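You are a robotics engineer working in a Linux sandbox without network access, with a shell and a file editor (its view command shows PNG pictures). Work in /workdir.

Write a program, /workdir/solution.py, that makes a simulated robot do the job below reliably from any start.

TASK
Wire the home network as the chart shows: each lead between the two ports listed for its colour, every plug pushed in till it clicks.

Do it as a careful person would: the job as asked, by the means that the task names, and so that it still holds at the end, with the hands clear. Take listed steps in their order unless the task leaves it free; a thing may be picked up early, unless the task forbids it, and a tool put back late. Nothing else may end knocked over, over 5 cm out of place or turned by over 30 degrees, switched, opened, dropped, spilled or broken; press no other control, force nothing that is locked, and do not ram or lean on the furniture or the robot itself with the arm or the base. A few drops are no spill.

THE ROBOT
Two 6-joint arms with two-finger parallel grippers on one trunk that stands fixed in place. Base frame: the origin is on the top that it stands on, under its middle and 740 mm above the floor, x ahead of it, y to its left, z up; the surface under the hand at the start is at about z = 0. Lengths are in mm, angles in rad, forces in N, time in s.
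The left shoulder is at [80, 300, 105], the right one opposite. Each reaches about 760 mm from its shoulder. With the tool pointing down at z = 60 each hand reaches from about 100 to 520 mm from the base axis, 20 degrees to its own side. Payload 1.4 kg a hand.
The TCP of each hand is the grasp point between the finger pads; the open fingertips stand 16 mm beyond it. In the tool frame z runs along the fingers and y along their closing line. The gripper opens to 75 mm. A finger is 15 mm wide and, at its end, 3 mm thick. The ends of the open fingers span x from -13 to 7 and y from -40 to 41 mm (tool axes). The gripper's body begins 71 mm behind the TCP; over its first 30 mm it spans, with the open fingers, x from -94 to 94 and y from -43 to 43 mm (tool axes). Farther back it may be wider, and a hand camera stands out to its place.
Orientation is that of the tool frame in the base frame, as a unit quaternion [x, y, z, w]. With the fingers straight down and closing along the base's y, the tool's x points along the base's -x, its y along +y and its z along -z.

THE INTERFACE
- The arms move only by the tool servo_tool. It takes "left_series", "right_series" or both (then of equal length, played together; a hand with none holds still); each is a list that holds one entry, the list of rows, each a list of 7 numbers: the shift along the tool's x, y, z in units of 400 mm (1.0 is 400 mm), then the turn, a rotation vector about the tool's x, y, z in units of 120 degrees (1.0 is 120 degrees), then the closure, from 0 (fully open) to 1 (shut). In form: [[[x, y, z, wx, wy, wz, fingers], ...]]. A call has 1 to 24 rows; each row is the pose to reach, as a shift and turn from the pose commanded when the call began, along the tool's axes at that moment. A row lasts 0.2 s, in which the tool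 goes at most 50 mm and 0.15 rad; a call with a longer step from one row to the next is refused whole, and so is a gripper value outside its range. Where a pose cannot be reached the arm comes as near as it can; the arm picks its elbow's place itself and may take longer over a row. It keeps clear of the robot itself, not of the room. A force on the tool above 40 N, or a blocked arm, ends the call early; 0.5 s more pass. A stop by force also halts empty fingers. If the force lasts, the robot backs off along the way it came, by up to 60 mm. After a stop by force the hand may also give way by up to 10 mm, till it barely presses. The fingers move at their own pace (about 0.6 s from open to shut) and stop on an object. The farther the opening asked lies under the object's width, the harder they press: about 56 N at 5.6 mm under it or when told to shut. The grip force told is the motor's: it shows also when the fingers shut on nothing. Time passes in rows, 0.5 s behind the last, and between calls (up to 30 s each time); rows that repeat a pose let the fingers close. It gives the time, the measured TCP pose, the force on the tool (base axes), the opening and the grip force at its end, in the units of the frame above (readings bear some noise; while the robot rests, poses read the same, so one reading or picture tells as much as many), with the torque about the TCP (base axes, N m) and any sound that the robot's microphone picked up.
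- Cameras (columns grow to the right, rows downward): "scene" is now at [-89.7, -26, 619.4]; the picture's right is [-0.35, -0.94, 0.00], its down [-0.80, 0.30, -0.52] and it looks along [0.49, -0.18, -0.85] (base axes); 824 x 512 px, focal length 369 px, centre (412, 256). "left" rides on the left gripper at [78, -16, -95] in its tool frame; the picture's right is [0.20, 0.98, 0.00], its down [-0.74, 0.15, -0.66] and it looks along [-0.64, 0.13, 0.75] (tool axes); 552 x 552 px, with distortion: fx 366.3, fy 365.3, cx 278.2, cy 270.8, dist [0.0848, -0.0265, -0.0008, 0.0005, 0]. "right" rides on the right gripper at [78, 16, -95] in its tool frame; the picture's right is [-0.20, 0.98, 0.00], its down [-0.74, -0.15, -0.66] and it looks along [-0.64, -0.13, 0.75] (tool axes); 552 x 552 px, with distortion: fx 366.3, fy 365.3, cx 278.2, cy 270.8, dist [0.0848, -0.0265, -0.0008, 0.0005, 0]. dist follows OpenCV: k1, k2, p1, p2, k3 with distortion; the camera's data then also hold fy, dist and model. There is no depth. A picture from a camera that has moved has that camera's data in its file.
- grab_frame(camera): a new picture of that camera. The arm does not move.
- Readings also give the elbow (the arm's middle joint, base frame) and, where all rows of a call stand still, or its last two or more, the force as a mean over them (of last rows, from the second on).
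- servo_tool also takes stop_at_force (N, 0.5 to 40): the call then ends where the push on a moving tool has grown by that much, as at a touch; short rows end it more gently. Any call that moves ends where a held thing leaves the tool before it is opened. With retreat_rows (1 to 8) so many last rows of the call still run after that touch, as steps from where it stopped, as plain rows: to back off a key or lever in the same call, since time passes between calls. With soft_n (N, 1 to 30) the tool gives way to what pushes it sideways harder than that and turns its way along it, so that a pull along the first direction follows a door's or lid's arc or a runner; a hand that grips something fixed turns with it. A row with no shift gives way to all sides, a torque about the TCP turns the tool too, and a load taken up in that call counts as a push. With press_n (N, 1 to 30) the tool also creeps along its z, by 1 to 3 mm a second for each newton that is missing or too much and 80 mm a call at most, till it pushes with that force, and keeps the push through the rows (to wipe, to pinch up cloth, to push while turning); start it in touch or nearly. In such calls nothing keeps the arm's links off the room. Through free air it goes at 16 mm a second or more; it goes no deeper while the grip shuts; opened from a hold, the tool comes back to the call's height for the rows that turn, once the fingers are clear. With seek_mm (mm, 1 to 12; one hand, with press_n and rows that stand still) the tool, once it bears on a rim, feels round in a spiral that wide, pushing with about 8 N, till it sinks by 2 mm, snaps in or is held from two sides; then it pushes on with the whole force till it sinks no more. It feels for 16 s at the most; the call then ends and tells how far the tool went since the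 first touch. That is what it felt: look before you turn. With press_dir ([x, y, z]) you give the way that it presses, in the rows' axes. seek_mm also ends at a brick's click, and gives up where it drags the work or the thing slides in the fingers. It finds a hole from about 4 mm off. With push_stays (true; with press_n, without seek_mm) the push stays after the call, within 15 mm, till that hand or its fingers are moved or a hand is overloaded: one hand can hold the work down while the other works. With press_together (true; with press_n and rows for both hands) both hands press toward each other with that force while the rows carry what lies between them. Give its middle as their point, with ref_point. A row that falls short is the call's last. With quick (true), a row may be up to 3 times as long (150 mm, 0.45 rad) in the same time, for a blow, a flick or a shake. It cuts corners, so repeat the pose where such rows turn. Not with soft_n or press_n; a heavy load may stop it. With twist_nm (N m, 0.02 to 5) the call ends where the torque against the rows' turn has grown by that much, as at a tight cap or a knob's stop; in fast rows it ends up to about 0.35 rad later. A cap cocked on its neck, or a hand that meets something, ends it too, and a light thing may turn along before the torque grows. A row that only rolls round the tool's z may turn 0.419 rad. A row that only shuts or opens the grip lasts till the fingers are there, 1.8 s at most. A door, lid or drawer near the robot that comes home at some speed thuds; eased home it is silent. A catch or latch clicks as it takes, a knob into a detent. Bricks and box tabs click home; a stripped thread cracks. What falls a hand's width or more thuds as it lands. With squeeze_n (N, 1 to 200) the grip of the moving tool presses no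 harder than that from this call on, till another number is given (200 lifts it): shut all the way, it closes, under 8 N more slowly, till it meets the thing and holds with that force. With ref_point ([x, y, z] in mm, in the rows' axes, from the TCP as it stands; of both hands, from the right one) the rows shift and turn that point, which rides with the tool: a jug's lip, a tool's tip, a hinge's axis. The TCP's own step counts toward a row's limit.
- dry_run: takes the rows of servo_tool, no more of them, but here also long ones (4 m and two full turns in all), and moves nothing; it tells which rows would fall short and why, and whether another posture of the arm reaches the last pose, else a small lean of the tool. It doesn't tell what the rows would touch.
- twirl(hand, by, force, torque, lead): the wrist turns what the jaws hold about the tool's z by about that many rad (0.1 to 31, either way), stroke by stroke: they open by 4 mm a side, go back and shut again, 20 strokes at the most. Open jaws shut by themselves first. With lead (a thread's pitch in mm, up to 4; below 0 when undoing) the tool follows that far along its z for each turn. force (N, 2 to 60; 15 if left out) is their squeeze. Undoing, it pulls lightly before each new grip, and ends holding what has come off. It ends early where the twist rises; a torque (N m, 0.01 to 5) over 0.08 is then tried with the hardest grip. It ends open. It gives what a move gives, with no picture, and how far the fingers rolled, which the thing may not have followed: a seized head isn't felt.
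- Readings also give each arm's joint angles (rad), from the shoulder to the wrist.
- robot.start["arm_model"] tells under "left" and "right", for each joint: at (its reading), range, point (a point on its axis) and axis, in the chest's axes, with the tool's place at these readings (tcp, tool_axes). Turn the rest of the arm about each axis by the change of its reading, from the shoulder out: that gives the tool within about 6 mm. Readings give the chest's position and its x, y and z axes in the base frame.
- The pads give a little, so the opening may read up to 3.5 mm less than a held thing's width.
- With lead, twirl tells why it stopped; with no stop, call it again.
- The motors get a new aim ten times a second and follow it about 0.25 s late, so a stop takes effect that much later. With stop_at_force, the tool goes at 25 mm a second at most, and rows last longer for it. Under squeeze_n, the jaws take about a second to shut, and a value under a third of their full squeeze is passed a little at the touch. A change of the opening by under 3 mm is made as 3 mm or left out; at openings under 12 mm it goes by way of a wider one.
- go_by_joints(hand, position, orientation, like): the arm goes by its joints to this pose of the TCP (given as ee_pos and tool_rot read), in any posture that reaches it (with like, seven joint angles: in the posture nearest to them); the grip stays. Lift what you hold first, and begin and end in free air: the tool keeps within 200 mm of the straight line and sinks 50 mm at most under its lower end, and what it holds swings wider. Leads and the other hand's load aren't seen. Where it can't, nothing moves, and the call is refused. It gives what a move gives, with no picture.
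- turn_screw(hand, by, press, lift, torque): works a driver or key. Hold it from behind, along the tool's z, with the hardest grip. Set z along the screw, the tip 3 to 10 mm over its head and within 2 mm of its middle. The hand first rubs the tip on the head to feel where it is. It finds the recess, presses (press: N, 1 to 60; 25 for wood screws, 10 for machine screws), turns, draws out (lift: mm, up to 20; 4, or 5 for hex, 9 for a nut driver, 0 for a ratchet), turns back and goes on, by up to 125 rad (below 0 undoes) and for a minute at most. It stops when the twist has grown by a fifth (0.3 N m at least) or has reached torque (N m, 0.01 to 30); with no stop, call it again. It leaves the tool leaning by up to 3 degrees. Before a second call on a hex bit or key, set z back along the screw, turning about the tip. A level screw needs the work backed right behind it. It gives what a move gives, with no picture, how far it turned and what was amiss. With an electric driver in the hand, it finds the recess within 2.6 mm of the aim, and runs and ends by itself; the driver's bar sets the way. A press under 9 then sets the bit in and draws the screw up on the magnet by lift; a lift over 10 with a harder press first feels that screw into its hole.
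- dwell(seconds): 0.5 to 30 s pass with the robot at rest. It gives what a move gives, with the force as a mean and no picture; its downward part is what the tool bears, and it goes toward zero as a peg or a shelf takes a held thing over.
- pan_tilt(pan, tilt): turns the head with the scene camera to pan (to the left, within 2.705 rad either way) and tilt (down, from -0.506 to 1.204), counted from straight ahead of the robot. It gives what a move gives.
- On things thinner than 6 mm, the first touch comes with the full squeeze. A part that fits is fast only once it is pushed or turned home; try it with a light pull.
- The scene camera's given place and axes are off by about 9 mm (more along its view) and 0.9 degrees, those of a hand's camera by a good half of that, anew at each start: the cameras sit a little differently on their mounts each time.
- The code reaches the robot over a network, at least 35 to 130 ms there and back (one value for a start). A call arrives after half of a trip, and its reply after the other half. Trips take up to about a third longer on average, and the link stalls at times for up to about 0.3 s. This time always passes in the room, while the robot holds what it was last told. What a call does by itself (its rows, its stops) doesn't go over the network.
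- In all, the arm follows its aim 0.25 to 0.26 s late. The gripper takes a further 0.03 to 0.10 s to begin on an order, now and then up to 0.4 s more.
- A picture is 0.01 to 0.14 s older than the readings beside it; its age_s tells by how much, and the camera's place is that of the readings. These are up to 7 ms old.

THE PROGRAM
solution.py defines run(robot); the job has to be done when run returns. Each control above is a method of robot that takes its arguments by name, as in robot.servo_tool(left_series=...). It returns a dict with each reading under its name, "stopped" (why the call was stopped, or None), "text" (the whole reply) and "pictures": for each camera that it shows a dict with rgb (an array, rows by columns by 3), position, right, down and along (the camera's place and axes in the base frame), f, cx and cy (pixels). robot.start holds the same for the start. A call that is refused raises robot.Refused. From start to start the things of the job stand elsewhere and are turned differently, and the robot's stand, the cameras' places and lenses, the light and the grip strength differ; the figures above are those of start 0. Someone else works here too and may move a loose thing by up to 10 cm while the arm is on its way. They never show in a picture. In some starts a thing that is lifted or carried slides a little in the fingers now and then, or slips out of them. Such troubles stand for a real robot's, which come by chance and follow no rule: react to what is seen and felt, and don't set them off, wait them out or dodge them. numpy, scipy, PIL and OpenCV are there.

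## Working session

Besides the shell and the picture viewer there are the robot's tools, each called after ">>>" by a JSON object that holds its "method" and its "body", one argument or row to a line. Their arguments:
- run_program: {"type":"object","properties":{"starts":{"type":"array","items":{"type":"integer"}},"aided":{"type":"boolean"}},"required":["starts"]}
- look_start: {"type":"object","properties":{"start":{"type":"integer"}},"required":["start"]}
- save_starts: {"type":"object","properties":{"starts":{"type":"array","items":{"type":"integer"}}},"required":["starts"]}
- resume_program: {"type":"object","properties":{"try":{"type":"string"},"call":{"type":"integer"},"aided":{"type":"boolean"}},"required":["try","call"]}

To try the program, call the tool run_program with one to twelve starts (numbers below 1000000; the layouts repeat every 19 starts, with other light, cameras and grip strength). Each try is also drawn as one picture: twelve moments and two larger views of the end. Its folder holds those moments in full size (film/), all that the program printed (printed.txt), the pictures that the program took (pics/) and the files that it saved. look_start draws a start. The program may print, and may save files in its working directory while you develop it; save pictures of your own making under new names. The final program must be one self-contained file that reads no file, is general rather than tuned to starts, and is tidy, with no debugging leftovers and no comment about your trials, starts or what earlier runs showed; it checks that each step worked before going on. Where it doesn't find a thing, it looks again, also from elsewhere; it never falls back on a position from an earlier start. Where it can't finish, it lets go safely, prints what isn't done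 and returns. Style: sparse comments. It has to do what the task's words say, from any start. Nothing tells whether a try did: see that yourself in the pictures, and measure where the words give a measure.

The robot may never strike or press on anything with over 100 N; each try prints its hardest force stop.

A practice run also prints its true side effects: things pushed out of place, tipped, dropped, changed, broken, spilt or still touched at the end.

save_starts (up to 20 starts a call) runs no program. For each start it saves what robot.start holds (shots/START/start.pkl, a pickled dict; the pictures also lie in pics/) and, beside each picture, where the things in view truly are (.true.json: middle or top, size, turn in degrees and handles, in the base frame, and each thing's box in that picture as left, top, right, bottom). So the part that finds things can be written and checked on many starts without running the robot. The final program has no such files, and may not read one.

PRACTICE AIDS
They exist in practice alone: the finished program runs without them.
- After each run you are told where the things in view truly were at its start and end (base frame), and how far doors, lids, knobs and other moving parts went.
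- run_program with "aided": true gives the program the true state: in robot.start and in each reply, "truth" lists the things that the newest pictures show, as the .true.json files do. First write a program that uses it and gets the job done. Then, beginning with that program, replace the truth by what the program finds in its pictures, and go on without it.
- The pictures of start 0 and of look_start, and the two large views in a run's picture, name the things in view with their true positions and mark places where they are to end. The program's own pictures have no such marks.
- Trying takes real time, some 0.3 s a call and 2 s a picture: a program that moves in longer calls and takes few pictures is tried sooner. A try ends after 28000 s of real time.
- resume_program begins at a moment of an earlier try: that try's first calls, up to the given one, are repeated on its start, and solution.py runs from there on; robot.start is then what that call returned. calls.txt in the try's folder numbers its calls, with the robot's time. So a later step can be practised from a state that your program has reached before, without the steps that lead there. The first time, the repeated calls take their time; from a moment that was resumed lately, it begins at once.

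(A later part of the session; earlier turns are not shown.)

```bash
cd /workdir && sed -n 278,326p src/h_task.py
```

```text
            bend = lying(colour, 5 - leg_length(colour), PORTS[port] + 30 * side)
            return [bend @ turn(leg) @ shift(leg_length(colour) - 65) @ turn(nose - leg) @ shift(50)
                    for leg, nose in side * SPREADS], 0.0
        side = 0.0 if mate is None else np.sign(middle_of(plug)[1] - middle_of(mate)[1])
        place = lying(colour, *WAITING[colour])
        if mate is not None and np.linalg.norm((mate - place)[:2, 3]) < 55 and not any(
                self.blocks(colour, middle_of(mate), other) for other in ahead):
            return [lying(colour, mate[0, 3], mate[1, 3] + 42 * side)], 0.0
        return [place @ shift(0, 20 * side)], -40 * side * (plug[0, 3] > place[0, 3] + 60)

    def ways(self, colour, plug, holds, y):
        """The hands and holds that can take a plug. After a failure another comes first."""
        hands = self.hands_for(y)[::(-1) ** self.rebuffs[colour]]
        ways = [(hand, hold) for hold in holds for hand in hands if hand.takes(colour, plug, hold)]
        plain = [way for way in ways if way[1][1] != np.pi]
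        turned = self.fumbles[colour] % max(len(plain), 1)
        return plain[turned:] + plain[:turned] + ways[len(plain):]

    def fit_for(self, colour, target):
        """Whether a hand that reaches an open port of this lead can take a plug from here."""
        return any(hand.takes(colour, target, along=-4) and any(
            hand.reaches(grasp_pose(colour, seat(port, 15))) for port in self.open_ports(colour)) for hand in self.hands)

    def move_plug(self, colour, plug, mate, ahead=()):
        """Lays a plug in a clear place, from where it can be taken to its port."""
        self.overview()
        wishes, beside = self.wishes(colour, plug, mate, ahead)
        targets, ways = self.spots(colour, wishes, mate, ahead, beside), self.ways(colour, plug, FIRM + LIGHT, plug[1, 3])
        way = next(((hand, hold) for target in targets if ways and self.fit_for(colour, target) for hand, hold in ways
                    if all(hand.takes(colour, partly_turned(plug, target, share), (hold[0], np.pi * (hold[1] == np.pi)))
                           for share in (1, 0.5))), None)
        if ways and not way and self.fetches[colour] % 2:
            way = ways[0]
        if way:
            with suppress(Cramped):
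                self.pick(way[0], colour, plug, way[1])
                return self.set_down(way[0], targets, mate, beside)
        return self.fetch(colour, plug, mate, ahead)

    def fetch(self, colour, plug, mate, ahead=()):
        """Draws a plug that cannot be taken, or is not in sight, into the open by its cord."""
        self.overview()
        self.fetches[colour] += 1
        anchored = len(self.open_ports(colour)) == 1
        # Where the legs touch, a line may jump from one to the other, so each end of the lead takes a turn as its start.
        if plug is not None and (self.fetches[colour] % 2 or not anchored):
            line, beyond = self.cord(colour, plug)[::-1], 45
        elif anchored:
            line = self.cord(colour)
```

```bash
cd /workdir && cat src/g_hand.py
```

```text
# ---------------------------------------------------------------- what a hand does with a plug

TILT = 30 * DEG
CRUISE = 78.0
TOUCH = 0.5
# Holds, each the fingers' tilt and the hand's turn against the plug. The firm ones can push it home.
FIRM = [(TILT, a * DEG) for a in (0, 22, -22)]
LIGHT = [(8 * DEG, a * DEG) for a in (0, 25, -25, 40, -40, 180)]
# Places for the pads, each how far ahead of the body's rear, whether above the cords, and how poor a choice it is.
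PLACES = [(d, False, 0.1 * abs(d - 3)) for d in (-1, 1, 3, 5, 8, 12)] + [(d, True, 2 + 0.1 * abs(d - 6)) for d in (3, 6, 9, 12)]
FINGER_FRONT = [(-16, 0, 4.6), (-45.7, 0, -38)]
NEARBY = np.mgrid[-12:13, -12:13, -12:13].reshape(3, 25, -1).T


class Cramped(Mishap):
    """The plug cannot be taken as it lies."""


class Fumbled(Mishap):
    """The fingers did not get hold of the plug."""


class Unseated(Mishap):
    """The plug did not go home."""


def raised(T, z):
    return shift(0, 0, max(z - T[2, 3], 0)) @ T


def level(plug):
    return shift(*plug[:3, 3]) @ turn(heading(plug))


def lying(colour, x, y, yaw=0.0):
    return shift(x, y, shape_of(colour).rest) @ turn(yaw)


def partly_turned(plug, target, share):
    """The plug at the target's place, turned by this share of the way to its heading."""
    return target @ turn((1 - share) * wrap(heading(plug) - heading(target)))


def grasp_pose(colour, plug, hold=FIRM[0], along=0.0, aside=0.0):
    """The tool with its pads so far ahead of the rear of the plug's body, and down to its underside."""
    shape = shape_of(colour)
    pads = shift(*carry(plug, (shape.back + 7.5 + along, 0, 0))) @ turn(heading(plug) + hold[1])
    tilt = hold[0] + np.clip(plug[2, 0], -0.35, 0.07)
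    return pads @ hand_pose((-5, aside, -shape.rest), 0, tilt) @ shift(-5, 0, -16)


def nose_hold(plug, roll, depth):
    """The tool that faces a plug, with its fingertips so far along the nose."""
    return plug @ turn(np.pi, 90 * DEG) @ turn(roll) @ shift(3, 0, depth - 16)


class Surroundings:
    """What lies round a plug, on a half-millimetre grid.

    The cords of plugged leads are off the table near the row. Dark tells whether the black lead may be near.
    """

    def __init__(self, view, colour, plug, plugged, dark):
        self.shape = shape = shape_of(colour)
        self.plug, self.ports = level(plug), np.array([PORTS[port] for port in plugged])
        xs, ys = np.arange(-100, 20, 0.5), np.arange(-40, 40.1, 0.5)
        x, y = np.meshgrid(xs, ys, indexing="ij")
        points = grid_on(level(plug), xs, ys, 3 - shape.rest)
        half = np.where(x > shape.back, shape.body[1] / 2, np.where(x > -shape.length, 4.2, CORD / 2))
        foreign = [other for other in HUES if other != colour]
        self.covered = clutter(view, grid_on(plug, xs[80:200], ys[76:85], 4), foreign).sum() > 40

        hidden = view.hidden.copy()
        for box in (shape.nose_box, shape.body_box):
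            view.hide(carry(inv(view.T) @ plug, corners(box + [[-0.5], [0.5]])))
        same, bright, white, black = (clutter(view, points, colours) for colours in ([colour], HUES, ["white"], ["black"]))
        rise = ramp(points[..., :1], -140, -50) * (0, 0, 24)
        hung = {other for port, other in plugged.items() if abs(PORTS[port] - plug[1, 3]) < 80} - {colour, "black"}
        hanging = np.any([clutter(view, points + k * rise, [other]) for k in (0.5, 0.75, 1) for other in hung]
                         + [points[..., 0] > -3], 0) & (rise[..., 2] > 4)
        view.hidden = hidden

        def thick(mask, radius):
            return cv2.morphologyEx(np.uint8(mask), cv2.MORPH_OPEN, disc(radius)) > 0

        own = (np.abs(y) < half) & (x < 0)
        self.covered |= (hanging & own & (points[..., 0] < -3)).sum() > 40
        # What is dark right beside a lead is its shadow.
        black &= dark & (cv2.dilate(np.uint8(bright | white | own), disc(11)) == 0)
        self.own = own | thick(same & bright & (np.abs(y) < half + 2 + 6 * ramp(-x, 40, 70)), 1)
        near = cv2.dilate(np.uint8(self.own), disc(2)) > 0
        self.high = (thick(bright & ~near | black, 8) | thick(white | hanging, 2)) & ~near
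        self.low = thick(bright | black, 2) & ~near | self.high

    def strikes(self, pads, hold):
        """Whether the upper part of the fingers would meet the row or a plug in it."""
        tall = DEVICES["server"][1] - 25 < self.plug[1, 3] < DEVICES["server"][0] + 25
        ahead = np.linspace(-25, 15, 9) if hold in FIRM else np.linspace(-10, 34 + 12 * tall, 9)
        x, y, _ = grid_on(self.plug @ pads, ahead, np.linspace(-19, 19, 9), 0).reshape(-1, 3).T
        return x.max() > -1 or (np.abs(y[x > -50, None] - self.ports) < 7).any()

    def fingers(self, hold):
        """The best place for the pads, then the fingers' offset to the left, their opening and their room."""
        span, across = np.meshgrid(np.arange(-11, 5.5) if hold in FIRM else np.arange(-7, 7.5), np.arange(-28, 28.1, 0.5))
        offsets, options = across[:, 0], []
        for along, above, cost in PLACES:
            pads = shift(self.shape.back + 7.5 + along) @ turn(hold[1])
            others = self.high if above else self.low
            room = 0.5 * cv2.distanceTransform(np.uint8(~(self.own | others)), cv2.DIST_L2, 3)
            spots = 2 * (carry(pads, np.dstack([span, across, 0 * span]))[..., 1::-1] + (40, 100))
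            # The jaws must not sweep anything else in.
            met = offsets[sample(np.float32(others), spots).max(1) > 0.5]
            beyond = (offsets >= met[met >= 0].min(initial=99)) | (offsets <= met[met <= 0].max(initial=-99))
            free = np.minimum(sample(room, spots).min(1) - 1.7, np.where(beyond, -2, 5.5))
            merit = free - 0.12 * np.abs(np.abs(offsets) - 9)
            left, right = (np.where(side * offsets > 0, merit, -np.inf).argmax() for side in (1, -1))
            least = min(free[left], free[right])
            if not self.strikes(pads, hold):
                options.append((min(merit[left], merit[right]) - cost - 4 * (least < 0.3), along, above,
                                (offsets[left] + offsets[right]) / 2, offsets[left] - offsets[right] - 3.2, least))
        if not options:
            raise Cramped("no room for the fingers")
        return max(options)[1:]


class Hand(Arm):
    gripped, covered, latch = 0.0, False, ()

    def go(self, *targets, **how):
        """A move through free air."""
        self.move(*targets, **how)
        self.adrift |= np.abs((self.aim - self.q) / LAG).max() > 5
        self.check()

    def check(self):
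        stopped, self.stopped = self.stopped, False
        if self.held is not None and self.width < max(self.gripped - 3, 0.7):
            self.gripped = self.width
            if self.width < 0.7:
                self.held = None
            raise Mishap("the plug slipped")
        if stopped:
            raise Mishap("the arm was stopped")

    def travel(self, target, height=CRUISE, **how):
        self.go(raised(self.tool(), height), raised(target, height), target, **how)

    def within_reach(self, x, y, z, yaw=0.0, tilt=14 * DEG):
        """The nearest pose to this one that the arm can take."""
        x = min(x, -45)
        for dx, dy in sorted(np.mgrid[-80:81:20, -100:101:20].reshape(2, -1).T.tolist(), key=np.linalg.norm):
            tool = hand_pose((x + dx, y + dy, z), yaw, tilt)
            if x + dx <= -45 and self.reaches(tool):
                return tool
        raise Mishap("out of reach")

    def takes(self, colour, plug, hold=FIRM[0], along=0.0):
        grasp = grasp_pose(colour, plug, hold, along)
        return self.reaches(grasp) and self.reaches(shift(0, 0, 55) @ grasp)

    def home(self):
        x, y, _ = carry(self.base, (300, 345 if self.side == "left" else -345, 0))
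        return hand_pose((x, y if self.side == "left" else min(y, -425), 150), 0, 12 * DEG)

    def withdraw(self):
        """Goes to its own side, out of the other hand's way."""
        home = self.home()
        if np.linalg.norm((self.tool() - home)[:3, 3]) > 30:
            self.opening = max(self.opening, 44)
            try:
                self.go(raised(self.tool(), CRUISE), home, pace=40, rest=0)
            except Mishap:
                self.play([self.joints(T, self.chain.at)[0] for T in (raised(self.tool(), 150), home)])
                self.check()

    def calibrate(self, poses):
        """Finds the camera's place on the hand and the arm's errors. Gives the pictures and how well they match the row."""
        shots = []
        for x, y, z, yaw, tilt in poses:
            self.go(self.within_reach(x, y, z, yaw * DEG, tilt * DEG), pace=40, rest=4)
            shots.append((self.picture(), self.q))
        brightest = View(self.robot.start["pictures"][self.side])
        brightest.rgb = np.max([brightest.rgb] + [view.rgb for view, _ in shots], 0)
        self.mount = fit_mount(brightest, self.width, self.told_mount)[0]
        for view, _ in shots:
            hide_fingers(view, self.mount, self.width)
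        # The ports repeat, so the picture that matches best goes first, and the others are sought close to that.
        finds = [find_row_near(view, self.tool(q) @ self.mount, 42) for view, q in shots]
        order = np.argsort([-agreement for _, agreement in finds])
        for k in order:
            view, self.q = shots[k]
            found = max(finds[k], find_row_near(view, self.tool() @ self.mount, 12), key=lambda find: find[1])
            view.placed = self.sight(view, True, found[0])
            balance(view)
        self.q = shots[-1][1]
        return [view for view, _ in shots], np.mean([row_agreement(view, view.T) for view, _ in shots])

    def close_look(self, learn=True, both=False):
        view = self.look(learn)
        hide_fingers(view, self.mount, self.width, both)
        view.tool = view.T @ inv(self.mount)
        return view

    def hover(self, colour, plug, hold):
        """Looks at a plug from just above it. Gives the picture and the plug's pose."""
        self.travel(shift(0, 0, 32) @ grasp_pose(colour, plug, hold), settle=True)
        view = self.close_look(both=True)
        fitted, good = fit_lying(view, colour, plug)
        if good.sum() >= max(16, 0.4 * len(good)):
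            return view, fitted
        x, y, _ = middle_of(plug)
        found = find_plugs(view, colour, (x - 16, x + 16, y - 16, y + 16), True)
        if not found:
            raise Mishap("the plug is not there")
        return view, grounded(view, colour, found[0][1])

    def fumble(self, reason):
        self.let_go(min(self.width + 10, 30))
        raise Fumbled(reason)

    def descend(self, grasp, careful, deeper):
        """Lowers the open fingers, aiming so much deeper. False if they come to rest well above the grasp."""
        if careful or abs((inv(grasp) @ self.tool())[1, 3]) > 3:
            self.go(shift(0, 0, 24) @ grasp, pace=8, settle=True)
        self.move(shift(0, 0, 20) @ grasp, shift(0, 0, -deeper) @ grasp, pace=6)
        if self.stopped or self.tool()[2, 3] > grasp[2, 3] + 20:
            self.fumble("the fingers met something")
        return self.tool()[2, 3] < grasp[2, 3] + max(7.5, 3 - deeper)

    def pick(self, colour, plug, hold, dark):
        """Takes hold of a plug."""
        self.opening = 32
        view, plug = self.hover(colour, plug, hold)
        around = Surroundings(view, colour, plug, self.plugged, dark)
        along, above, aside, opening, room = around.fingers(hold)
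        self.opening, self.covered = opening if room > -1 else opening + 3, around.covered
        plug = self.tool() @ inv(view.tool) @ plug
        for dodge in np.array([0, 1.8, -1.8]) * np.copysign(1, aside):
            if self.descend(grasp_pose(colour, plug, hold, along, aside - dodge), room < 3.5 or dodge, -CORD if above else 7):
                break
        plug = inv(self.tool()) @ plug
        if not above and room > 1.5 and middle_of(self.tool() @ plug)[2] < 7.5 and self.tips() < 5:
            self.feel_table()
        self.close_on(colour, self.tool() @ plug, along, above)

    def close_on(self, colour, plug, along, above):
        """Shuts the fingers on the plug that lies between them."""
        shape, view = shape_of(colour), self.close_look(learn=False, both=True)
        view.T = self.tool() @ self.mount
        plug = fit_close(view, colour, plug, False)
        self.latch = [latch_up(view, plug)]
        pivot = shift(shape.back + 7.5 + along)
        ahead = unit(-self.tool()[:3, 0] * (1, 1, 0))
        spot = (plug @ pivot)[:3, 3] - carry(self.tool(), (5, 0, 16))
        off = np.clip(spot @ ahead - 5, -8, 8)
        # Where the plug lies on something, the fingertips must stay above that.
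        rise = spot[2] - shape.rest if spot[2] > 10.5 else 0
        if abs(off) > 3.5 or rise:
            there = shift(*off * ahead[:2], rise) @ self.tool()
            self.go(shift(0, 0, 4) @ self.tool(), shift(0, 0, 4) @ there, there, pace=3)
        elif not above:
            self.play([self.q - SAG])
        self.clasp(shape, above or rise)
        self.colour, self.gripped = colour, self.width
        self.holds(fit_close(view, colour, plug, True) if self.on_side() else plug, pivot)
        self.examine()

    def holds(self, plug, pivot):
        """Notes the hold on a plug that lay here. The jaws centre it and square it to themselves, about the pivot."""
        guess = inv(self.tool()) @ plug @ pivot
        axis, across = unit(guess[:3, 0] * (1, 0, 1)), np.array([0, np.sign(guess[1, 1]), 0])
        guess = pose(np.array([axis, across, np.cross(axis, across)]).T, guess[:3, 3] * (1, 0, 1))
        self.held, self.gripped = guess @ inv(pivot), self.width

    def examine(self):
        view = self.close_look(learn=False)
        self.latch.append(latch_up(view, self.refit(view)[0]))

    def study(self, plug):
        """Judges the held plug afresh, at this pose and another near it."""
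        poses = [self.holding(plug @ turn(yaw * DEG, pitch * DEG)) for yaw, pitch in ((0, 20), (20, 0), (-20, 0))]
        self.latch = []
        for tool in [tool for tool in poses if self.reaches(tool)][:1] + [self.holding(plug)]:
            self.go(tool, rest=3)
            self.gripped = self.width
            self.examine()

    def on_side(self):
        return not -1.6 < self.gripped - shape_of(self.colour).body[1] < 0.6

    def inverted(self):
        return shape_of(self.colour) is NETWORK and np.mean(self.latch) < 1

    def firm(self, within=13 * DEG):
        return abs(np.arctan2(self.held[2, 0], -self.held[2, 2]) - TILT) < within

    def fit_for(self, port):
        """Whether the hold is firm, and the nose far enough ahead of the fingers for the height of this port's device."""
        x, _, z = carry(inv(self.held), FINGER_FRONT).T
        return self.firm() and max(x[0], np.interp(DEVICES[port.split()[0]][2] - PORT_Z, z, x)) < -8

    def clasp(self, shape, above):
        """Shuts the fingers gently: higher up if they catch a cord as well, lower if they catch nothing."""
        opening, diagonal = self.opening, np.hypot(*shape.body[1:])
        for step in (3.5 if above else 7.0, 3.0, 2.0, 0):
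            self.shut(GENTLE)
            if shape.body[1] + 0.6 < self.width < diagonal:
                # Sliding down the sides of a tipped plug, they set it square.
                self.move(shift(0, 0, 3) @ self.tool(), pace=3, rest=0)
                self.bear_down(10)
            wide, narrow = self.width > shape.body[1] + 1.5, self.width < shape.body[2] - 1.5
            if self.stopped or not step or not (wide or narrow and self.tips() > 3):
                break
            self.spread(max(opening, self.width + 4))
            self.go(shift(0, 0, step if wide else -step) @ self.tool(), pace=3)
        if not self.stopped:
            self.shut(SNUG)
        if self.stopped or not shape.body[2] - 2 < self.width < diagonal:
            self.fumble("the grip missed")

    def lean_back(self, plug):
        """Makes a light hold firm. The plug is set on the table here, and turns between the fingers as they lean back."""
        self.lower(plug)
        pivot = shift(carry(inv(self.held), (0, 0, 16))[0])
        grasp = grasp_pose(self.colour, plug, (TILT + 4 * DEG, 0.0), pivot[0, 3] - shape_of(self.colour).back - 7.5)
        self.squeeze = GENTLE
        self.go(shift(0, 0, -3) @ self.tool(), shift(0, 0, -4) @ grasp, pace=8)
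        self.bear_down(5)
        self.shut(SNUG)
        self.check()
        # It stops turning with its nose still a little off the table.
        self.holds(self.tool() @ inv(grasp) @ plug @ pivot @ turn(0, -10 * DEG) @ inv(pivot), pivot)
        self.latch = []
        self.examine()

    def pinch(self, colour, points, yaw, reach):
        """Takes a cord at the middle one of these points, which lead toward a nose that is so far ahead."""
        middle, way = points[len(points) // 2], points[-1] - points[0]
        self.opening = 36
        self.travel(hand_pose((*middle[:2], 50), yaw), settle=True)
        view = self.close_look(both=True)
        moved = cord_shift(view, colour, points)
        if moved is None:
            raise Mishap("the cord is not there")
        x, y, _ = carry(self.tool() @ inv(view.tool), middle + moved)
        for dodge in (0, 3.5, -3.5):
            self.opening = 16
            self.descend(hand_pose((x, y, 16), yaw) @ shift(0, dodge), True, 9)
            self.play([self.q - SAG])
            self.shut(2 * GENTLE)
            if self.stopped or self.width > 1.5:
                break
        if self.stopped or not 1.5 < self.width < 7:
            self.fumble("the grip missed")
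        self.shut(SNUG)
        self.held = inv(self.tool()) @ lying(colour, x, y, np.arctan2(way[1], way[0])) @ shift(reach)
        self.colour, self.gripped, self.covered = colour, 0.0, True

    def holding(self, plug):
        """The tool's pose for the held plug to be here."""
        return plug @ inv(self.held)

    def bring(self, *places, pace=22):
        """Lifts the held plug, from under a cord if need be, and carries it through those of these poses that are in reach."""
        here = self.tool() @ self.held
        drawn = self.holding(shift(*(-40 * level(here)[:2, 0]), 1) @ here)
        if self.covered and self.reaches(drawn):
            self.go(drawn, raised(drawn, CRUISE), pace=12, rest=0)
        else:
            self.go(raised(self.tool(), 45), pace=12, rest=0)
        self.covered = False
        tools = [self.holding(plug) for plug in places]
        self.go(*[tool for tool in tools[:-1] if self.reaches(tool)], tools[-1], pace=pace, rest=0)

    def let_go(self, opening):
        self.held = None
        self.spread(opening)
        self.move(raised(shift(0, 0, 25) @ self.tool(), CRUISE), pace=15, rest=0)
        self.stopped = False

    def lower(self, plug):
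        # The hand's body clears the table only up to a certain tilt.
        plug = plug @ turn(0, max(np.arccos(np.clip(-self.holding(plug)[2, 2], -1, 1)) - 35 * DEG, 0))
        self.go(self.holding(shift(0, 0, 14) @ plug), self.holding(plug), pace=10)

    def lay(self, plug):
        self.lower(plug)
        self.let_go(self.width + 10)

    def bare(self):
        """How much of the held plug the other hand can take."""
        return min(-4 - carry(inv(self.held), FINGER_FRONT[0])[0], 11)

    def quarter(self):
        """The roll that brings the camera from under the hand to its side, when it faces the other hand."""
        return 90 * DEG if self.side == "right" else -90 * DEG

    def standby(self, plug):
        return shift(0, 0, 80) @ nose_hold(plug, self.quarter() / 2, -70)

    def can_help(self, plug):
        poses = [nose_hold(plug, roll, depth) for depth in (12, -20) for roll in (0, self.quarter())]
        return all(self.reaches(tool, 0.2) for tool in poses + [self.standby(plug)])

    @contextmanager
    def helping(self, holder):
        """Comes to face the plug in the other hand, and leaves again. Gives how far that hand is seen to be off its readings."""
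        plug, match = holder.tool() @ holder.held, -0.0006 * (NEARBY ** 2).sum(-1)
        standby = self.joints(self.standby(plug), self.chain.at)[0]
        self.opening = 44
        try:
            self.play([standby])
            for share in (0, 0.5, 1):
                self.go(nose_hold(plug, share * self.quarter(), -20), rest=4)
                match += finger_match(self.picture(), holder.tool(), holder.width, NEARBY)
            yield shift(*NEARBY.reshape(-1, 3)[match.argmax()])
        finally:
            self.spread(32)
            self.move(self.tool() @ shift(0, 0, -20), pace=15, rest=0)
            self.play([standby, self.joints(self.home(), self.chain.at)[0]])
            self.stopped = False

    def spin(self, holder, gap, start, end):
        """Takes a plug by its nose from the other hand, rolls from start to end and gives it back."""
        plug, shape = gap @ holder.tool() @ holder.held, shape_of(holder.colour)
        self.opening = 28
        self.go(nose_hold(plug, start, -12), settle=True)
        for more in (1, 6, 11, 15):
            self.go(nose_hold(plug, start, holder.bare() + more), pace=5)
            self.shut(SNUG)
            if self.width > shape.nose[2] - 2:
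                break
            self.spread(28)
        if not shape.nose[2] - 2 < self.width < shape.body[1] + 1.5:
            raise Mishap("the other hand missed the nose")
        self.check()
        held = inv(self.tool()) @ plug @ shift(-1.3 * more)
        held[1, 3], holder.held, self.squeeze = 0, None, 2 * SNUG
        holder.spread(30)
        self.go(self.tool() @ turn(end - start))
        holder.take_back(inv(gap) @ self.tool() @ held @ turn(0, 0, end - start))
        self.spread(28)
        self.go(self.tool() @ shift(0, 0, -25), pace=10, rest=0)

    def take_back(self, plug):
        """Takes a firm hold of a plug that the other hand has by its nose."""
        shape = shape_of(self.colour)
        for deeper in (0.5, 4, -3):
            self.go(plug @ shift(0, 0, -deeper) @ grasp_pose(self.colour, np.eye(4), along=2), pace=12, settle=True)
            self.shut(SNUG)
            if shape.body[2] - 2 < self.width < shape.body[1] + 1.5:
                return self.holds(plug, shift(shape.back + 9.5))
            self.spread(30)
        raise Fumbled("the grip missed")

    def refit(self, view):
        """Finds the plug between the fingers anew, also where it has slid. Gives the fit and the share of edges that agree."""
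        roll = turn(0, 0, self.on_side() * 90 * DEG)
        guess = view.tool @ self.held @ roll
        plug, _, good = fit_plug(view, self.colour, guess, guess, (0.8, 0.3, 0.8, 0.01, 0.02, 0.012), FINE)
        if good.sum() < 0.7 * len(good):
            slid, _, better = fit_plug(view, self.colour, guess, guess, (3, 0.3, 3, 0.01, 0.1, 0.012), (6,) + FINE, 16)
            if better.sum() > max(1.15 * good.sum(), 0.5 * len(better)):
                plug, good = slid, better
        self.held = inv(view.tool) @ plug @ inv(roll)
        return plug, good.sum() / max(len(good), 1)

    def offset(self, port):
        """Where the held plug's nose is seen to be, from the port's mouth."""
        return (inv(seat(port, 0)) @ self.close_look(learn=False).tool @ self.held)[:3, 3]

    def prod(self, port, aside, start=-8):
        """Brings the nose against the device, so far to the left of the port and above it."""
        back, ahead = (self.holding(seat(port, depth) @ shift(0, *aside)) for depth in (start, 2.5))
        aims, q = self.path((back, 4), (ahead, 2.5))
        self.play(aims + [aims[-1] + self.bearing(q, force * np.eye(6)[0]) for force in (0, 1.5, 3.5, 3.5)])
        self.check()
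        return self.offset(port)

    def gauge(self, port):
        """Touches the face above the port, which tells how far from the camera the nose is."""
        depth = self.prod(port, (0, 14), -14)[0]
        ray = self.tool()[:3, :3] @ unit(self.held[:3, 3] - self.mount[:3, 3])
        self.held = shift(*np.clip(TOUCH - depth, -12, 12) / ray[0] * ray @ self.tool()[:3, :3]) @ self.held
        self.go(self.holding(shift(0, 0, 14) @ seat(port, -9)), self.holding(seat(port, -9)), pace=6, rest=0)

    def rock(self, port, force, depth, cycles=3, thrust=0.0):
        """Pushes the held plug on, rocking it from side to side. Thrust along the fingers adds to what the wrist can give."""
        tool = self.holding(seat(port, depth))
        q = self.joints(tool)[0]
        push, twisting = self.bearing(q, np.eye(6)[0]), self.bearing(q, 1100 * np.eye(6)[5])
        push *= min(force, ((0.45 - np.abs(twisting)) / np.abs(push)).min())
        T, J = self.chain.forward(q + self.error[6:12])
        push += thrust * T[:3, 2] @ J[:3] / STIFFNESS
        return self.play([q - SAG + push + way * twisting for way in (1, 1, -1, -1) * cycles + (0,)])

    def ease(self, port, depth):
        q = self.joints(self.holding(seat(port, depth)))[0]
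        self.play([q - SAG + self.bearing(q, 2 * np.eye(6)[0]) + SHAKE * a for a in (1.5, -1.2, 0.9, 0)])

    def enter(self, port):
        """Sets the held plug's nose into the port."""
        self.squeeze = FULL
        self.go(self.holding(shift(0, 0, 30) @ seat(port, -20)), self.holding(shift(0, 0, 14) @ seat(port, -15)), pace=15)
        share = self.refit(self.close_look())[1]
        if share < (0.1 if self.colour == "black" else 0.3) or not self.firm(17 * DEG):
            raise Mishap("the plug has shifted between the fingers")
        self.gauge(port)
        lean, last = np.zeros(2), np.full(2, np.inf)
        for dither in [(0, 0), (0, 0), (0, 1.5), (0, -1.5), (1.5, 0), (-1.5, 0), (0, 3), (0, -3)]:
            seen = self.prod(port, lean + dither)
            depth, miss = seen[0], seen[1:]
            if np.linalg.norm(miss) > 12:
                break
            # A nose that comes to the same place whatever the aim is caught by the port's mouth.
            caught = np.linalg.norm(miss - last) < 0.5
            if caught or np.linalg.norm(miss - dither) < 2 or depth > 1.5 and np.linalg.norm(miss) < 3.8:
                self.rock(port, 20 if caught else 12, 4, 2, 4 * caught)
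                seen = self.offset(port)
                if self.clicked or seen[0] > np.clip(depth + 1.5, 2, 4.5) and np.linalg.norm(seen[1:]) < 3.8:
                    return
            lean, last = np.clip(lean - 0.8 * (miss - dither), -8, 8), miss
        raise Unseated("the plug missed its port")

    def press(self, port, forces):
        """Pushes the plug on till it clicks."""
        home = shape_of(self.colour).nose[0]
        for force, thrust in forces:
            if self.clicked or not self.rock(port, force, home - 2, 3, thrust):
                break
        self.ease(port, home if self.clicked else home - 4)

    def play_in(self, port):
        """How far the held plug's nose follows a nudge to the side, which its port would not let it."""
        depth, before, _ = self.offset(port)
        self.go(shift(0, 7) @ self.tool(), pace=3, rest=3)
        after = self.offset(port)[1]
        self.ease(port, depth)
        return after - before

    def push_home(self, port, colour, tilt):
        """Takes a half-seated plug with the hand low behind it, which gives a harder push, and presses it on."""
        shape = shape_of(colour)
        plug = seat(port, shape.nose[0] - 4)
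        grasp = grasp_pose(colour, plug, (tilt, 0.0), -1)
        self.held = None
        self.spread(shape.body[1] + 10)
        self.go(shift(0, 0, 16) @ grasp, pace=10, settle=True)
        self.look()
        self.go(grasp, pace=5)
        self.shut(SNUG)
        self.squeeze, self.gripped = FULL, self.width
        self.held, self.colour = inv(self.close_look(learn=False).tool) @ plug, colour
        self.check()
        self.press(port, [(24, 3), (30, 7), (30, 11), (30, 0)])

    def finish(self, port, colour):
        for tilt in (44, 48):
            if not self.clicked:
                self.push_home(port, colour, tilt * DEG)
        if not self.clicked and port not in self.plugged:
            raise Unseated("no click")
        self.plugged[port] = colour
        self.let_go(self.width + 11)

    def plug_in(self, port):
        self.clicked = False
        self.enter(port)
        self.press(port, [(18, 4), (24, 7), (24, 11)])
        if not self.clicked and self.play_in(port) > 4.5:
            raise Unseated("the plug is not in its port")
        self.finish(port, self.colour)

    def can_lay(self, plug):
        above = shift(0, 0, 55) @ plug
        return all(self.reaches(self.holding(T)) for T in (plug, above, partly_turned(self.tool() @ self.held, above, 0.5)))

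    def back_out(self):
        """Draws the held plug straight back, if it is at a port."""
        here = self.tool() @ self.held
        if here[0, 3] > -30 and here[2, 3] > 15:
            self.go(self.holding(shift(-30 - here[0, 3]) @ here), pace=6)
```

```bash
cd /workdir && cat dev/an61.py; cat dev/har.py
```

```text
# patches of the top of held plugs with labels -> /tmp/latch.pkl
from view import *
import view as V
from sol import *
out=[]
x, y = np.arange(-32, -5, 0.25), np.arange(-6, 6.1, 0.25)
for d in sorted(glob.glob('/workdir/runs/04[4-9]_*')):
    run=d.split('/')[-1];L=log(run);eps=[];cur=None;w_=0;prev=''
    for l in open(d+'/trace.txt'):
        w=l.split()
        if w[2]=='pick' and w[3] in 'LR': col=w[4];cur=dict(col=col,items=[],spins=0);eps.append(cur)
        if w[2]=='spin' and w[3] in 'LR':
            if cur['items']: cur=dict(col=col,items=[],spins=0);eps.append(cur)
            cur['spins']+=abs(float(w[-1])-float(w[-2]))>1
        if w[2]=='shut': w_=float(w[-3])
        if w[2]=='latch_up' and prev=='refit' and col!='black' and 12.4<w_<14.6:
            k=int(w[0])
            if k<len(L) and L[k][0]=='plug':
                pk=L[k][1];F=[e[2] for e in L[k-1:k+1] if e[0]=='plug' and e[1]==pk]
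                want=np.array(prevl.split('<')[1].split('|')[0].split(),float);f=min(F,key=lambda f:np.abs(f['P'][:3,3]-want).max())
                if L[pk][0]=='grab_frame':
                    v=View(pic(run,pk));v.T=f['T'];n=L[pk+1][2];hide_fingers(v,n['mount'],n['width']);uv=v.project(grid_on(f['P'],x,y,6))
                    cur['items'].append(dict(run=run,k=k,s=float(w[4]),rgb=sample(v.rgb,uv),seen=v.shows(uv),col=col,side=n['side']))
        prev,prevl=w[2],l
    for a,b in zip(eps,eps[1:]+[None]):
        if not a['items']: continue
        m=np.mean([i['s'] for i in a['items']])
        inv_=b is not None and b['spins']==2 and b['items'] and np.mean([i['s'] for i in b['items']])>m
        out.append((a['items'],m,bool(inv_)))
    V._c.clear()
pickle.dump(out,open('/tmp/latch.pkl','wb'))
"""dev harness: logs calls of the skills."""
import sys,functools,pickle,time
sys.path.insert(0,'/workdir/dev')
import sol
from sol import *
from trace_ import Proxy,Handover
R=[None];OUT=[None];depth=[0]
def f6(T): return np.r_[T[:3,3],angles(T)/DEG]
def short(a):
    if isinstance(a,np.ndarray):
        if a.shape==(4,4): return '<'+' '.join('%.1f'%v for v in f6(a)[:3])+' | '+' '.join('%.0f'%v for v in f6(a)[3:])+'>'
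        if a.dtype==bool: return f'{a.sum()}/{len(a)}'
        if a.size<10: return '['+' '.join('%.2f'%v for v in a.ravel())+']'
        return '.'
    if isinstance(a,(list,tuple)): return '('+','.join(short(x) for x in a[:6])+')'
    if isinstance(a,dict): return '{'+','.join(f'{short(k)}:{short(v)}' for k,v in a.items())+'}'
    if isinstance(a,Arm): return a.side[0].upper()
    if isinstance(a,(float,np.floating)): return '%.2f'%a
    if isinstance(a,(str,int,bool,np.bool_,np.integer)) or a is None: return str(a)
    return '.'
_t=[0]
def CLOCK(t):
    _t[0]=(t or {}).get('clock',_t[0]);return _t[0]
def say(*a):
    r=R[0];t=getattr(r,'last',None) if 'last' in r.__dict__ else None
    print('%4d %4.0f'%(r.n-1,CLOCK(t)),' '*depth[0],*a,file=OUT[0],flush=True)
def watch(owner,name,enter=True,after=None,args=True):
    f=getattr(owner,name)
    @functools.wraps(f)
    def g(*a,**k):
        s=name+(' '+' '.join(short(x) for x in a if short(x)!='.') if args else '')
        if enter: say(s)
        depth[0]+=1
        try: r=f(*a,**k)
        except Mishap as e:
            depth[0]-=1;say(name,'MISHAP',e);raise
        except Exception as e:
            import traceback
            depth[0]-=1;say(name,'MISHAP BUG',repr(e))
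            if not hasattr(e,'told'): e.told=1;print('BUG',traceback.format_exc()[-600:])
            raise
        depth[0]-=1
        x=after(r,*a,**k) if after else ''
        if x is not None and (not enter or r is not None or x): say((name if enter else s),'->',short(r),x)
        return r
    setattr(owner,name,g)
def fit_note(r,view,colour,*a,**k):
    R[0].put(('plug',getattr(view,'k',0),dict(T=view.T,P=r[0],colour=colour)))
def after_play(r,a,aims):
    reply=R[0].last;t=reply['text']
    if not r: return 'STOP '+str(reply['stopped'])[:150]
    if 'out of reach' in t: return 'SHORT '+t[max(0,t.find('short')-80):][:200].replace('\n',' ')
    if reply.get('heard') and reply['heard']!='snap': return 'heard '+str(reply['heard'])
def after_look(v,arm,learn=True):
    R[0].put(('note',v.k,dict(T=v.T,mount=arm.mount,width=arm.width,side=arm.side,placed=v.placed,held=arm.held,tool=arm.tool())))
    return None if v.placed else 'NOT PLACED'
def after_picture(v,arm): v.k=R[0].n-1
def start(robot,**k):
    R[0]=robot=Proxy(robot,**k);OUT[0]=open('trace.txt','w')
    watch(Arm,'play',False,after_play,False);watch(sol,'fit_plug',False,fit_note,False)
    watch(Surroundings,'fingers',False,lambda r,s,*a:'COVERED' if s.covered else '',False)
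    watch(Arm,'look',False,after_look);watch(Arm,'picture',False,after_picture);watch(Arm,'align',False,lambda r,a:'REFUSED' if a.adrift else '')
    watch(Arm,'shut',False,lambda r,a,s:'w %.1f z %.1f'%(a.width,a.tips()));watch(Arm,'bear_down',False,lambda r,a,s:'w %.1f z %.1f'%(a.width,a.tips()));watch(Hand,'pinch');watch(sol,'cord_shift',False)
    ft=Arm.feel_table
    def feel(a): z=a.tips();ft(a);say('table %.1f -> %.1f'%(z,a.tips()))
    Arm.feel_table=feel
    held=lambda r,a,*x,**k:'held '+short(turn(0,-TILT)@DOWN@shift(-5,0,-16)@a.held) if a.held is not None else ''
    watch(Hand,'pick');watch(Hand,'hover',False,lambda r,h,c,*a:robot.put(('plug',r[0].k,dict(T=r[0].T,P=r[1],colour=c,final=1))));watch(Hand,'gauge',False,held);watch(Hand,'refit',False,held);watch(sol,'latch_up',False,None,False);watch(Job,'station',False);watch(Hand,'spin');watch(Hand,'take_back',True,held);watch(Hand,'descend',False,lambda r,*a:None if r else 'LANDED',False)
    for n in('lay','plug_in','push_home'): watch(Hand,n)
    watch(Hand,'rock',False,lambda r,a,*x,**k:str(np.round((a.aim-a.q)[3]*1000))+' snap'*a.clicked)
    watch(Hand,'offset',False);watch(Hand,'play_in',False);watch(sol,'shortfall',False,lambda r,v,*a:'k=%d'%v.k)
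    for n in('locate','move_plug','clear','plug_end','turn_over','inspect','mend','put_down'): watch(Job,n)
    def seen(r,job):
        if hasattr(job.scene,'k'): return None
        job.scene.k=0;robot.put(('note','scene',dict(T=job.head,k=robot.n-1,base=job.base)));return 'k=%d'%(robot.n-2)
    watch(Job,'overview',False,seen);watch(Job,'crossed',False,lambda r,*a:'' if r else None);watch(Job,'fetch');watch(Hand,'lean_back',True,held);watch(Hand,'study',True,None,False);watch(Job,'cord',False,lambda r,j,c,*a:'%d %s %s'%(len(r)*STEP,short(r[0,:2]),short(r[-1,:2])) if j.open_ports(c) else None)
    for n in EXTRA: watch(*n)
    return robot
EXTRA=[]
def main(robot,act=None,**k):
    robot=start(robot,**k);job=None
    try:
        job=Job(robot)
        try: (act or Job.run)(job)
        except Handover:
            print('TIME LIMIT')
            for h in job.hands:
                if h.held is not None: h.let_go(h.width+10)
        job.overview()
    finally:
        if job: print('plugged',len(job.plugged),'cpu %.0f'%time.process_time(),'clock %.0f'%_t[0])
O={0:(504,1),1:(407,42),2:(445,107),3:(503,39),4:(410,146),5:(434,45),6:(441,135),7:(434,47),8:(490,113),9:(453,33),10:(457,47),11:(492,99),12:(505,85),13:(457,53),14:(484,58),15:(493,11),16:(493,58),17:(449,39),18:(494,98)}
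def layout(job,among):
    o=inv(job.base)[:2,3]
    return min(among,key=lambda k:np.linalg.norm(o-O[k]))
```

```bash
cd /workdir && cat dev/view.py; grep -h shortfall runs/04[4-9]_*/trace.txt | wc -l; grep shortfall runs/049_start154/trace.txt; ls runs | tr '\n' ' '; df -h /workdir | tail -1
```

```text
import cv2,numpy as np,sys,glob,pickle
import os
_c={}
def log(run):
    if run not in _c:
        L=[]
        for name in sorted(glob.glob(sorted(glob.glob(f'/workdir/runs/{run}*'),key=len)[0]+'/log*.pkl')):
            f=open(name,'rb');part=[]
            try:
                while 1: part.append(pickle.load(f))
            except (EOFError,pickle.UnpicklingError): pass
            at=next((e[1]-i+1 for i,e in enumerate(part) if i and e[0]=='note' and isinstance(e[1],int) and part[i-1][0]=='grab_frame'),len(L))
            L+=[('gap',{},{})]*(at-len(L))+part
        _c[run]=L
    return _c[run]
def pic(run,k,cam=None):
    P=log(run)[k][2]['pictures']
    p=P[cam] if cam else list(P.values())[0]
    if p['rgb'].ndim<3: p={**p,'rgb':cv2.imdecode(p['rgb'],1)}
    return p
def img(run,k,cam=None):
    im=pic(run,k,cam)['rgb'][:,:,::-1]
    return np.ascontiguousarray(im[::-1,::-1] if im.shape[0]==552 else im)
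def crop(im,x,y,w,h,s):
    return cv2.resize(im[y:y+h,x:x+w],None,fx=s,fy=s,interpolation=cv2.INTER_CUBIC)
def tile(ims,cols,out='/workdir/v/m.png',labels=None):
    H=max(i.shape[0] for i in ims);W=max(i.shape[1] for i in ims)
    ims=[cv2.copyMakeBorder(i,0,H-i.shape[0],0,W-i.shape[1],0) for i in ims]
    if labels:
        for i,l in zip(ims,labels): cv2.putText(i,str(l),(5,20),0,0.6,(0,255,255),2)
    while len(ims)%cols: ims.append(np.zeros_like(ims[0]))
    cv2.imwrite(out,np.vstack([np.hstack(ims[i:i+cols]) for i in range(0,len(ims),cols)]))
if __name__=='__main__':
    run=sys.argv[1];cols=int(sys.argv[2]);sc=float(sys.argv[3]);ks=[]
    for a in sys.argv[4:]:
        if '-' in a: lo,hi=map(int,a.split('-')); ks+=[k for k in range(lo,min(hi+1,len(log(run)))) if log(run)[k][2].get('pictures')]
        else: ks.append(int(a))
    ims=[img(run,k) for k in ks]
    ims=[cv2.resize(i,None,fx=sc*552/i.shape[1],fy=sc*552/i.shape[1],interpolation=cv2.INTER_AREA) for i in ims]
    tile(ims,cols,labels=ks)
903
1177 1024   shortfall orange switch 4 -> inf k=1169
1857 1637   shortfall black backup USB -> 0.00 k=1853
1860 1637   shortfall black server USB -> 0.00 k=1853
1866 1637   shortfall teal server LAN -> 0.82 k=1862
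1869 1637   shortfall pink panel E -> 1.43 k=1862
1872 1637   shortfall blue panel D -> 1.71 k=1862
1878 1637   shortfall purple panel C -> 1.09 k=1874
1881 1637   shortfall green panel B -> 1.50 k=1874
1884 1637   shortfall orange panel A -> 1.24 k=1874
1891 1637   shortfall teal switch 8 -> 1.63 k=1887
1894 1637   shortfall purple switch 7 -> 1.50 k=1887
1900 1637   shortfall pink switch 6 -> 2.07 k=1896
1903 1637   shortfall blue switch 5 -> 0.00 k=1896
1909 1637   shortfall orange switch 4 -> 0.81 k=1905
1912 1637   shortfall green switch 3 -> 1.53 k=1905
1918 1637   shortfall yellow switch 1 -> 0.84 k=1914
1924 1637   shortfall yellow firewall LAN -> 1.93 k=1920
1927 1637   shortfall red firewall WAN -> 0.00 k=1920
1933 1637   shortfall red modem LAN -> 0.00 k=1929
002_start1 003_start0 004_start0 005_start0 006_start0 007_start0 008_start0 009_start0 010_start0 011_start0 012_start0 013_start0 014_start0 015_start0 016_start0 016_start1 016_start2 016_start3 017_start0 017_start1 017_start2 018_start0 019_start0 020_start0 021_start0 022_start0 023_start0 024_start0 024_start13 024_start14 024_start23 024_start3 024_start8 025_start0 026_start0 027_start0 027_start3 027_start5 028_start0 028_start5 029_start0 029_start5 030_start22 030_start3 031_start13 031_start22 031_start3 031_start8 032_start13 032_start14 032_start22 032_start27 032_start3 032_start32 032_start8 033_start13 033_start22 033_start27 033_start3 033_start41 033_start8 034_start38 034_start39 034_start40 034_start42 034_start43 034_start44 034_start45 034_start46 034_start47 034_start48 034_start51 034_start60 035_start0 036_start0 037_start58 037_start59 037_start61 037_start62 037_start66 037_start68 037_start69 037_start71 037_start72 037_start73 037_start74 037_start75 038_start13 038_start2 038_start23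 038_start3 038_start8 039_start13 039_start2 039_start23 039_start3 039_start8 040_start13 040_start3 040_start8 041_start76 041_start77 041_start78 041_start79 041_start82 041_start83 041_start84 041_start86 041_start88 041_start89 041_start90 041_start91 042_start95 043_start3 044_start0 044_start13 044_start22 044_start23 044_start27 044_start3 044_start32 044_start38 044_start39 044_start40 044_start46 044_start8 045_start103 045_start104 045_start105 045_start106 045_start108 045_start109 045_start110 045_start111 045_start112 045_start113 045_start96 045_start97 046_start103 046_start104 046_start105 046_start106 046_start108 046_start109 046_start110 046_start111 046_start112 046_start113 046_start96 046_start97 047_start114 047_start115 047_start117 047_start118 047_start119 047_start120 047_start121 047_start122 047_start125 047_start126 047_start128 047_start129 048_start130 048_start131 048_start132 048_start135 048_start137 048_start139 048_start140 048_start141 048_start142 048_start143 048_start144 048_start146 049_start145 049_start147 049_start148 049_start151 049_start154 049_start156 049_start158 049_start160 049_start163 049_start177 049_start179 049_start182 /dev/vda        252G   17G   65G  21% /
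```

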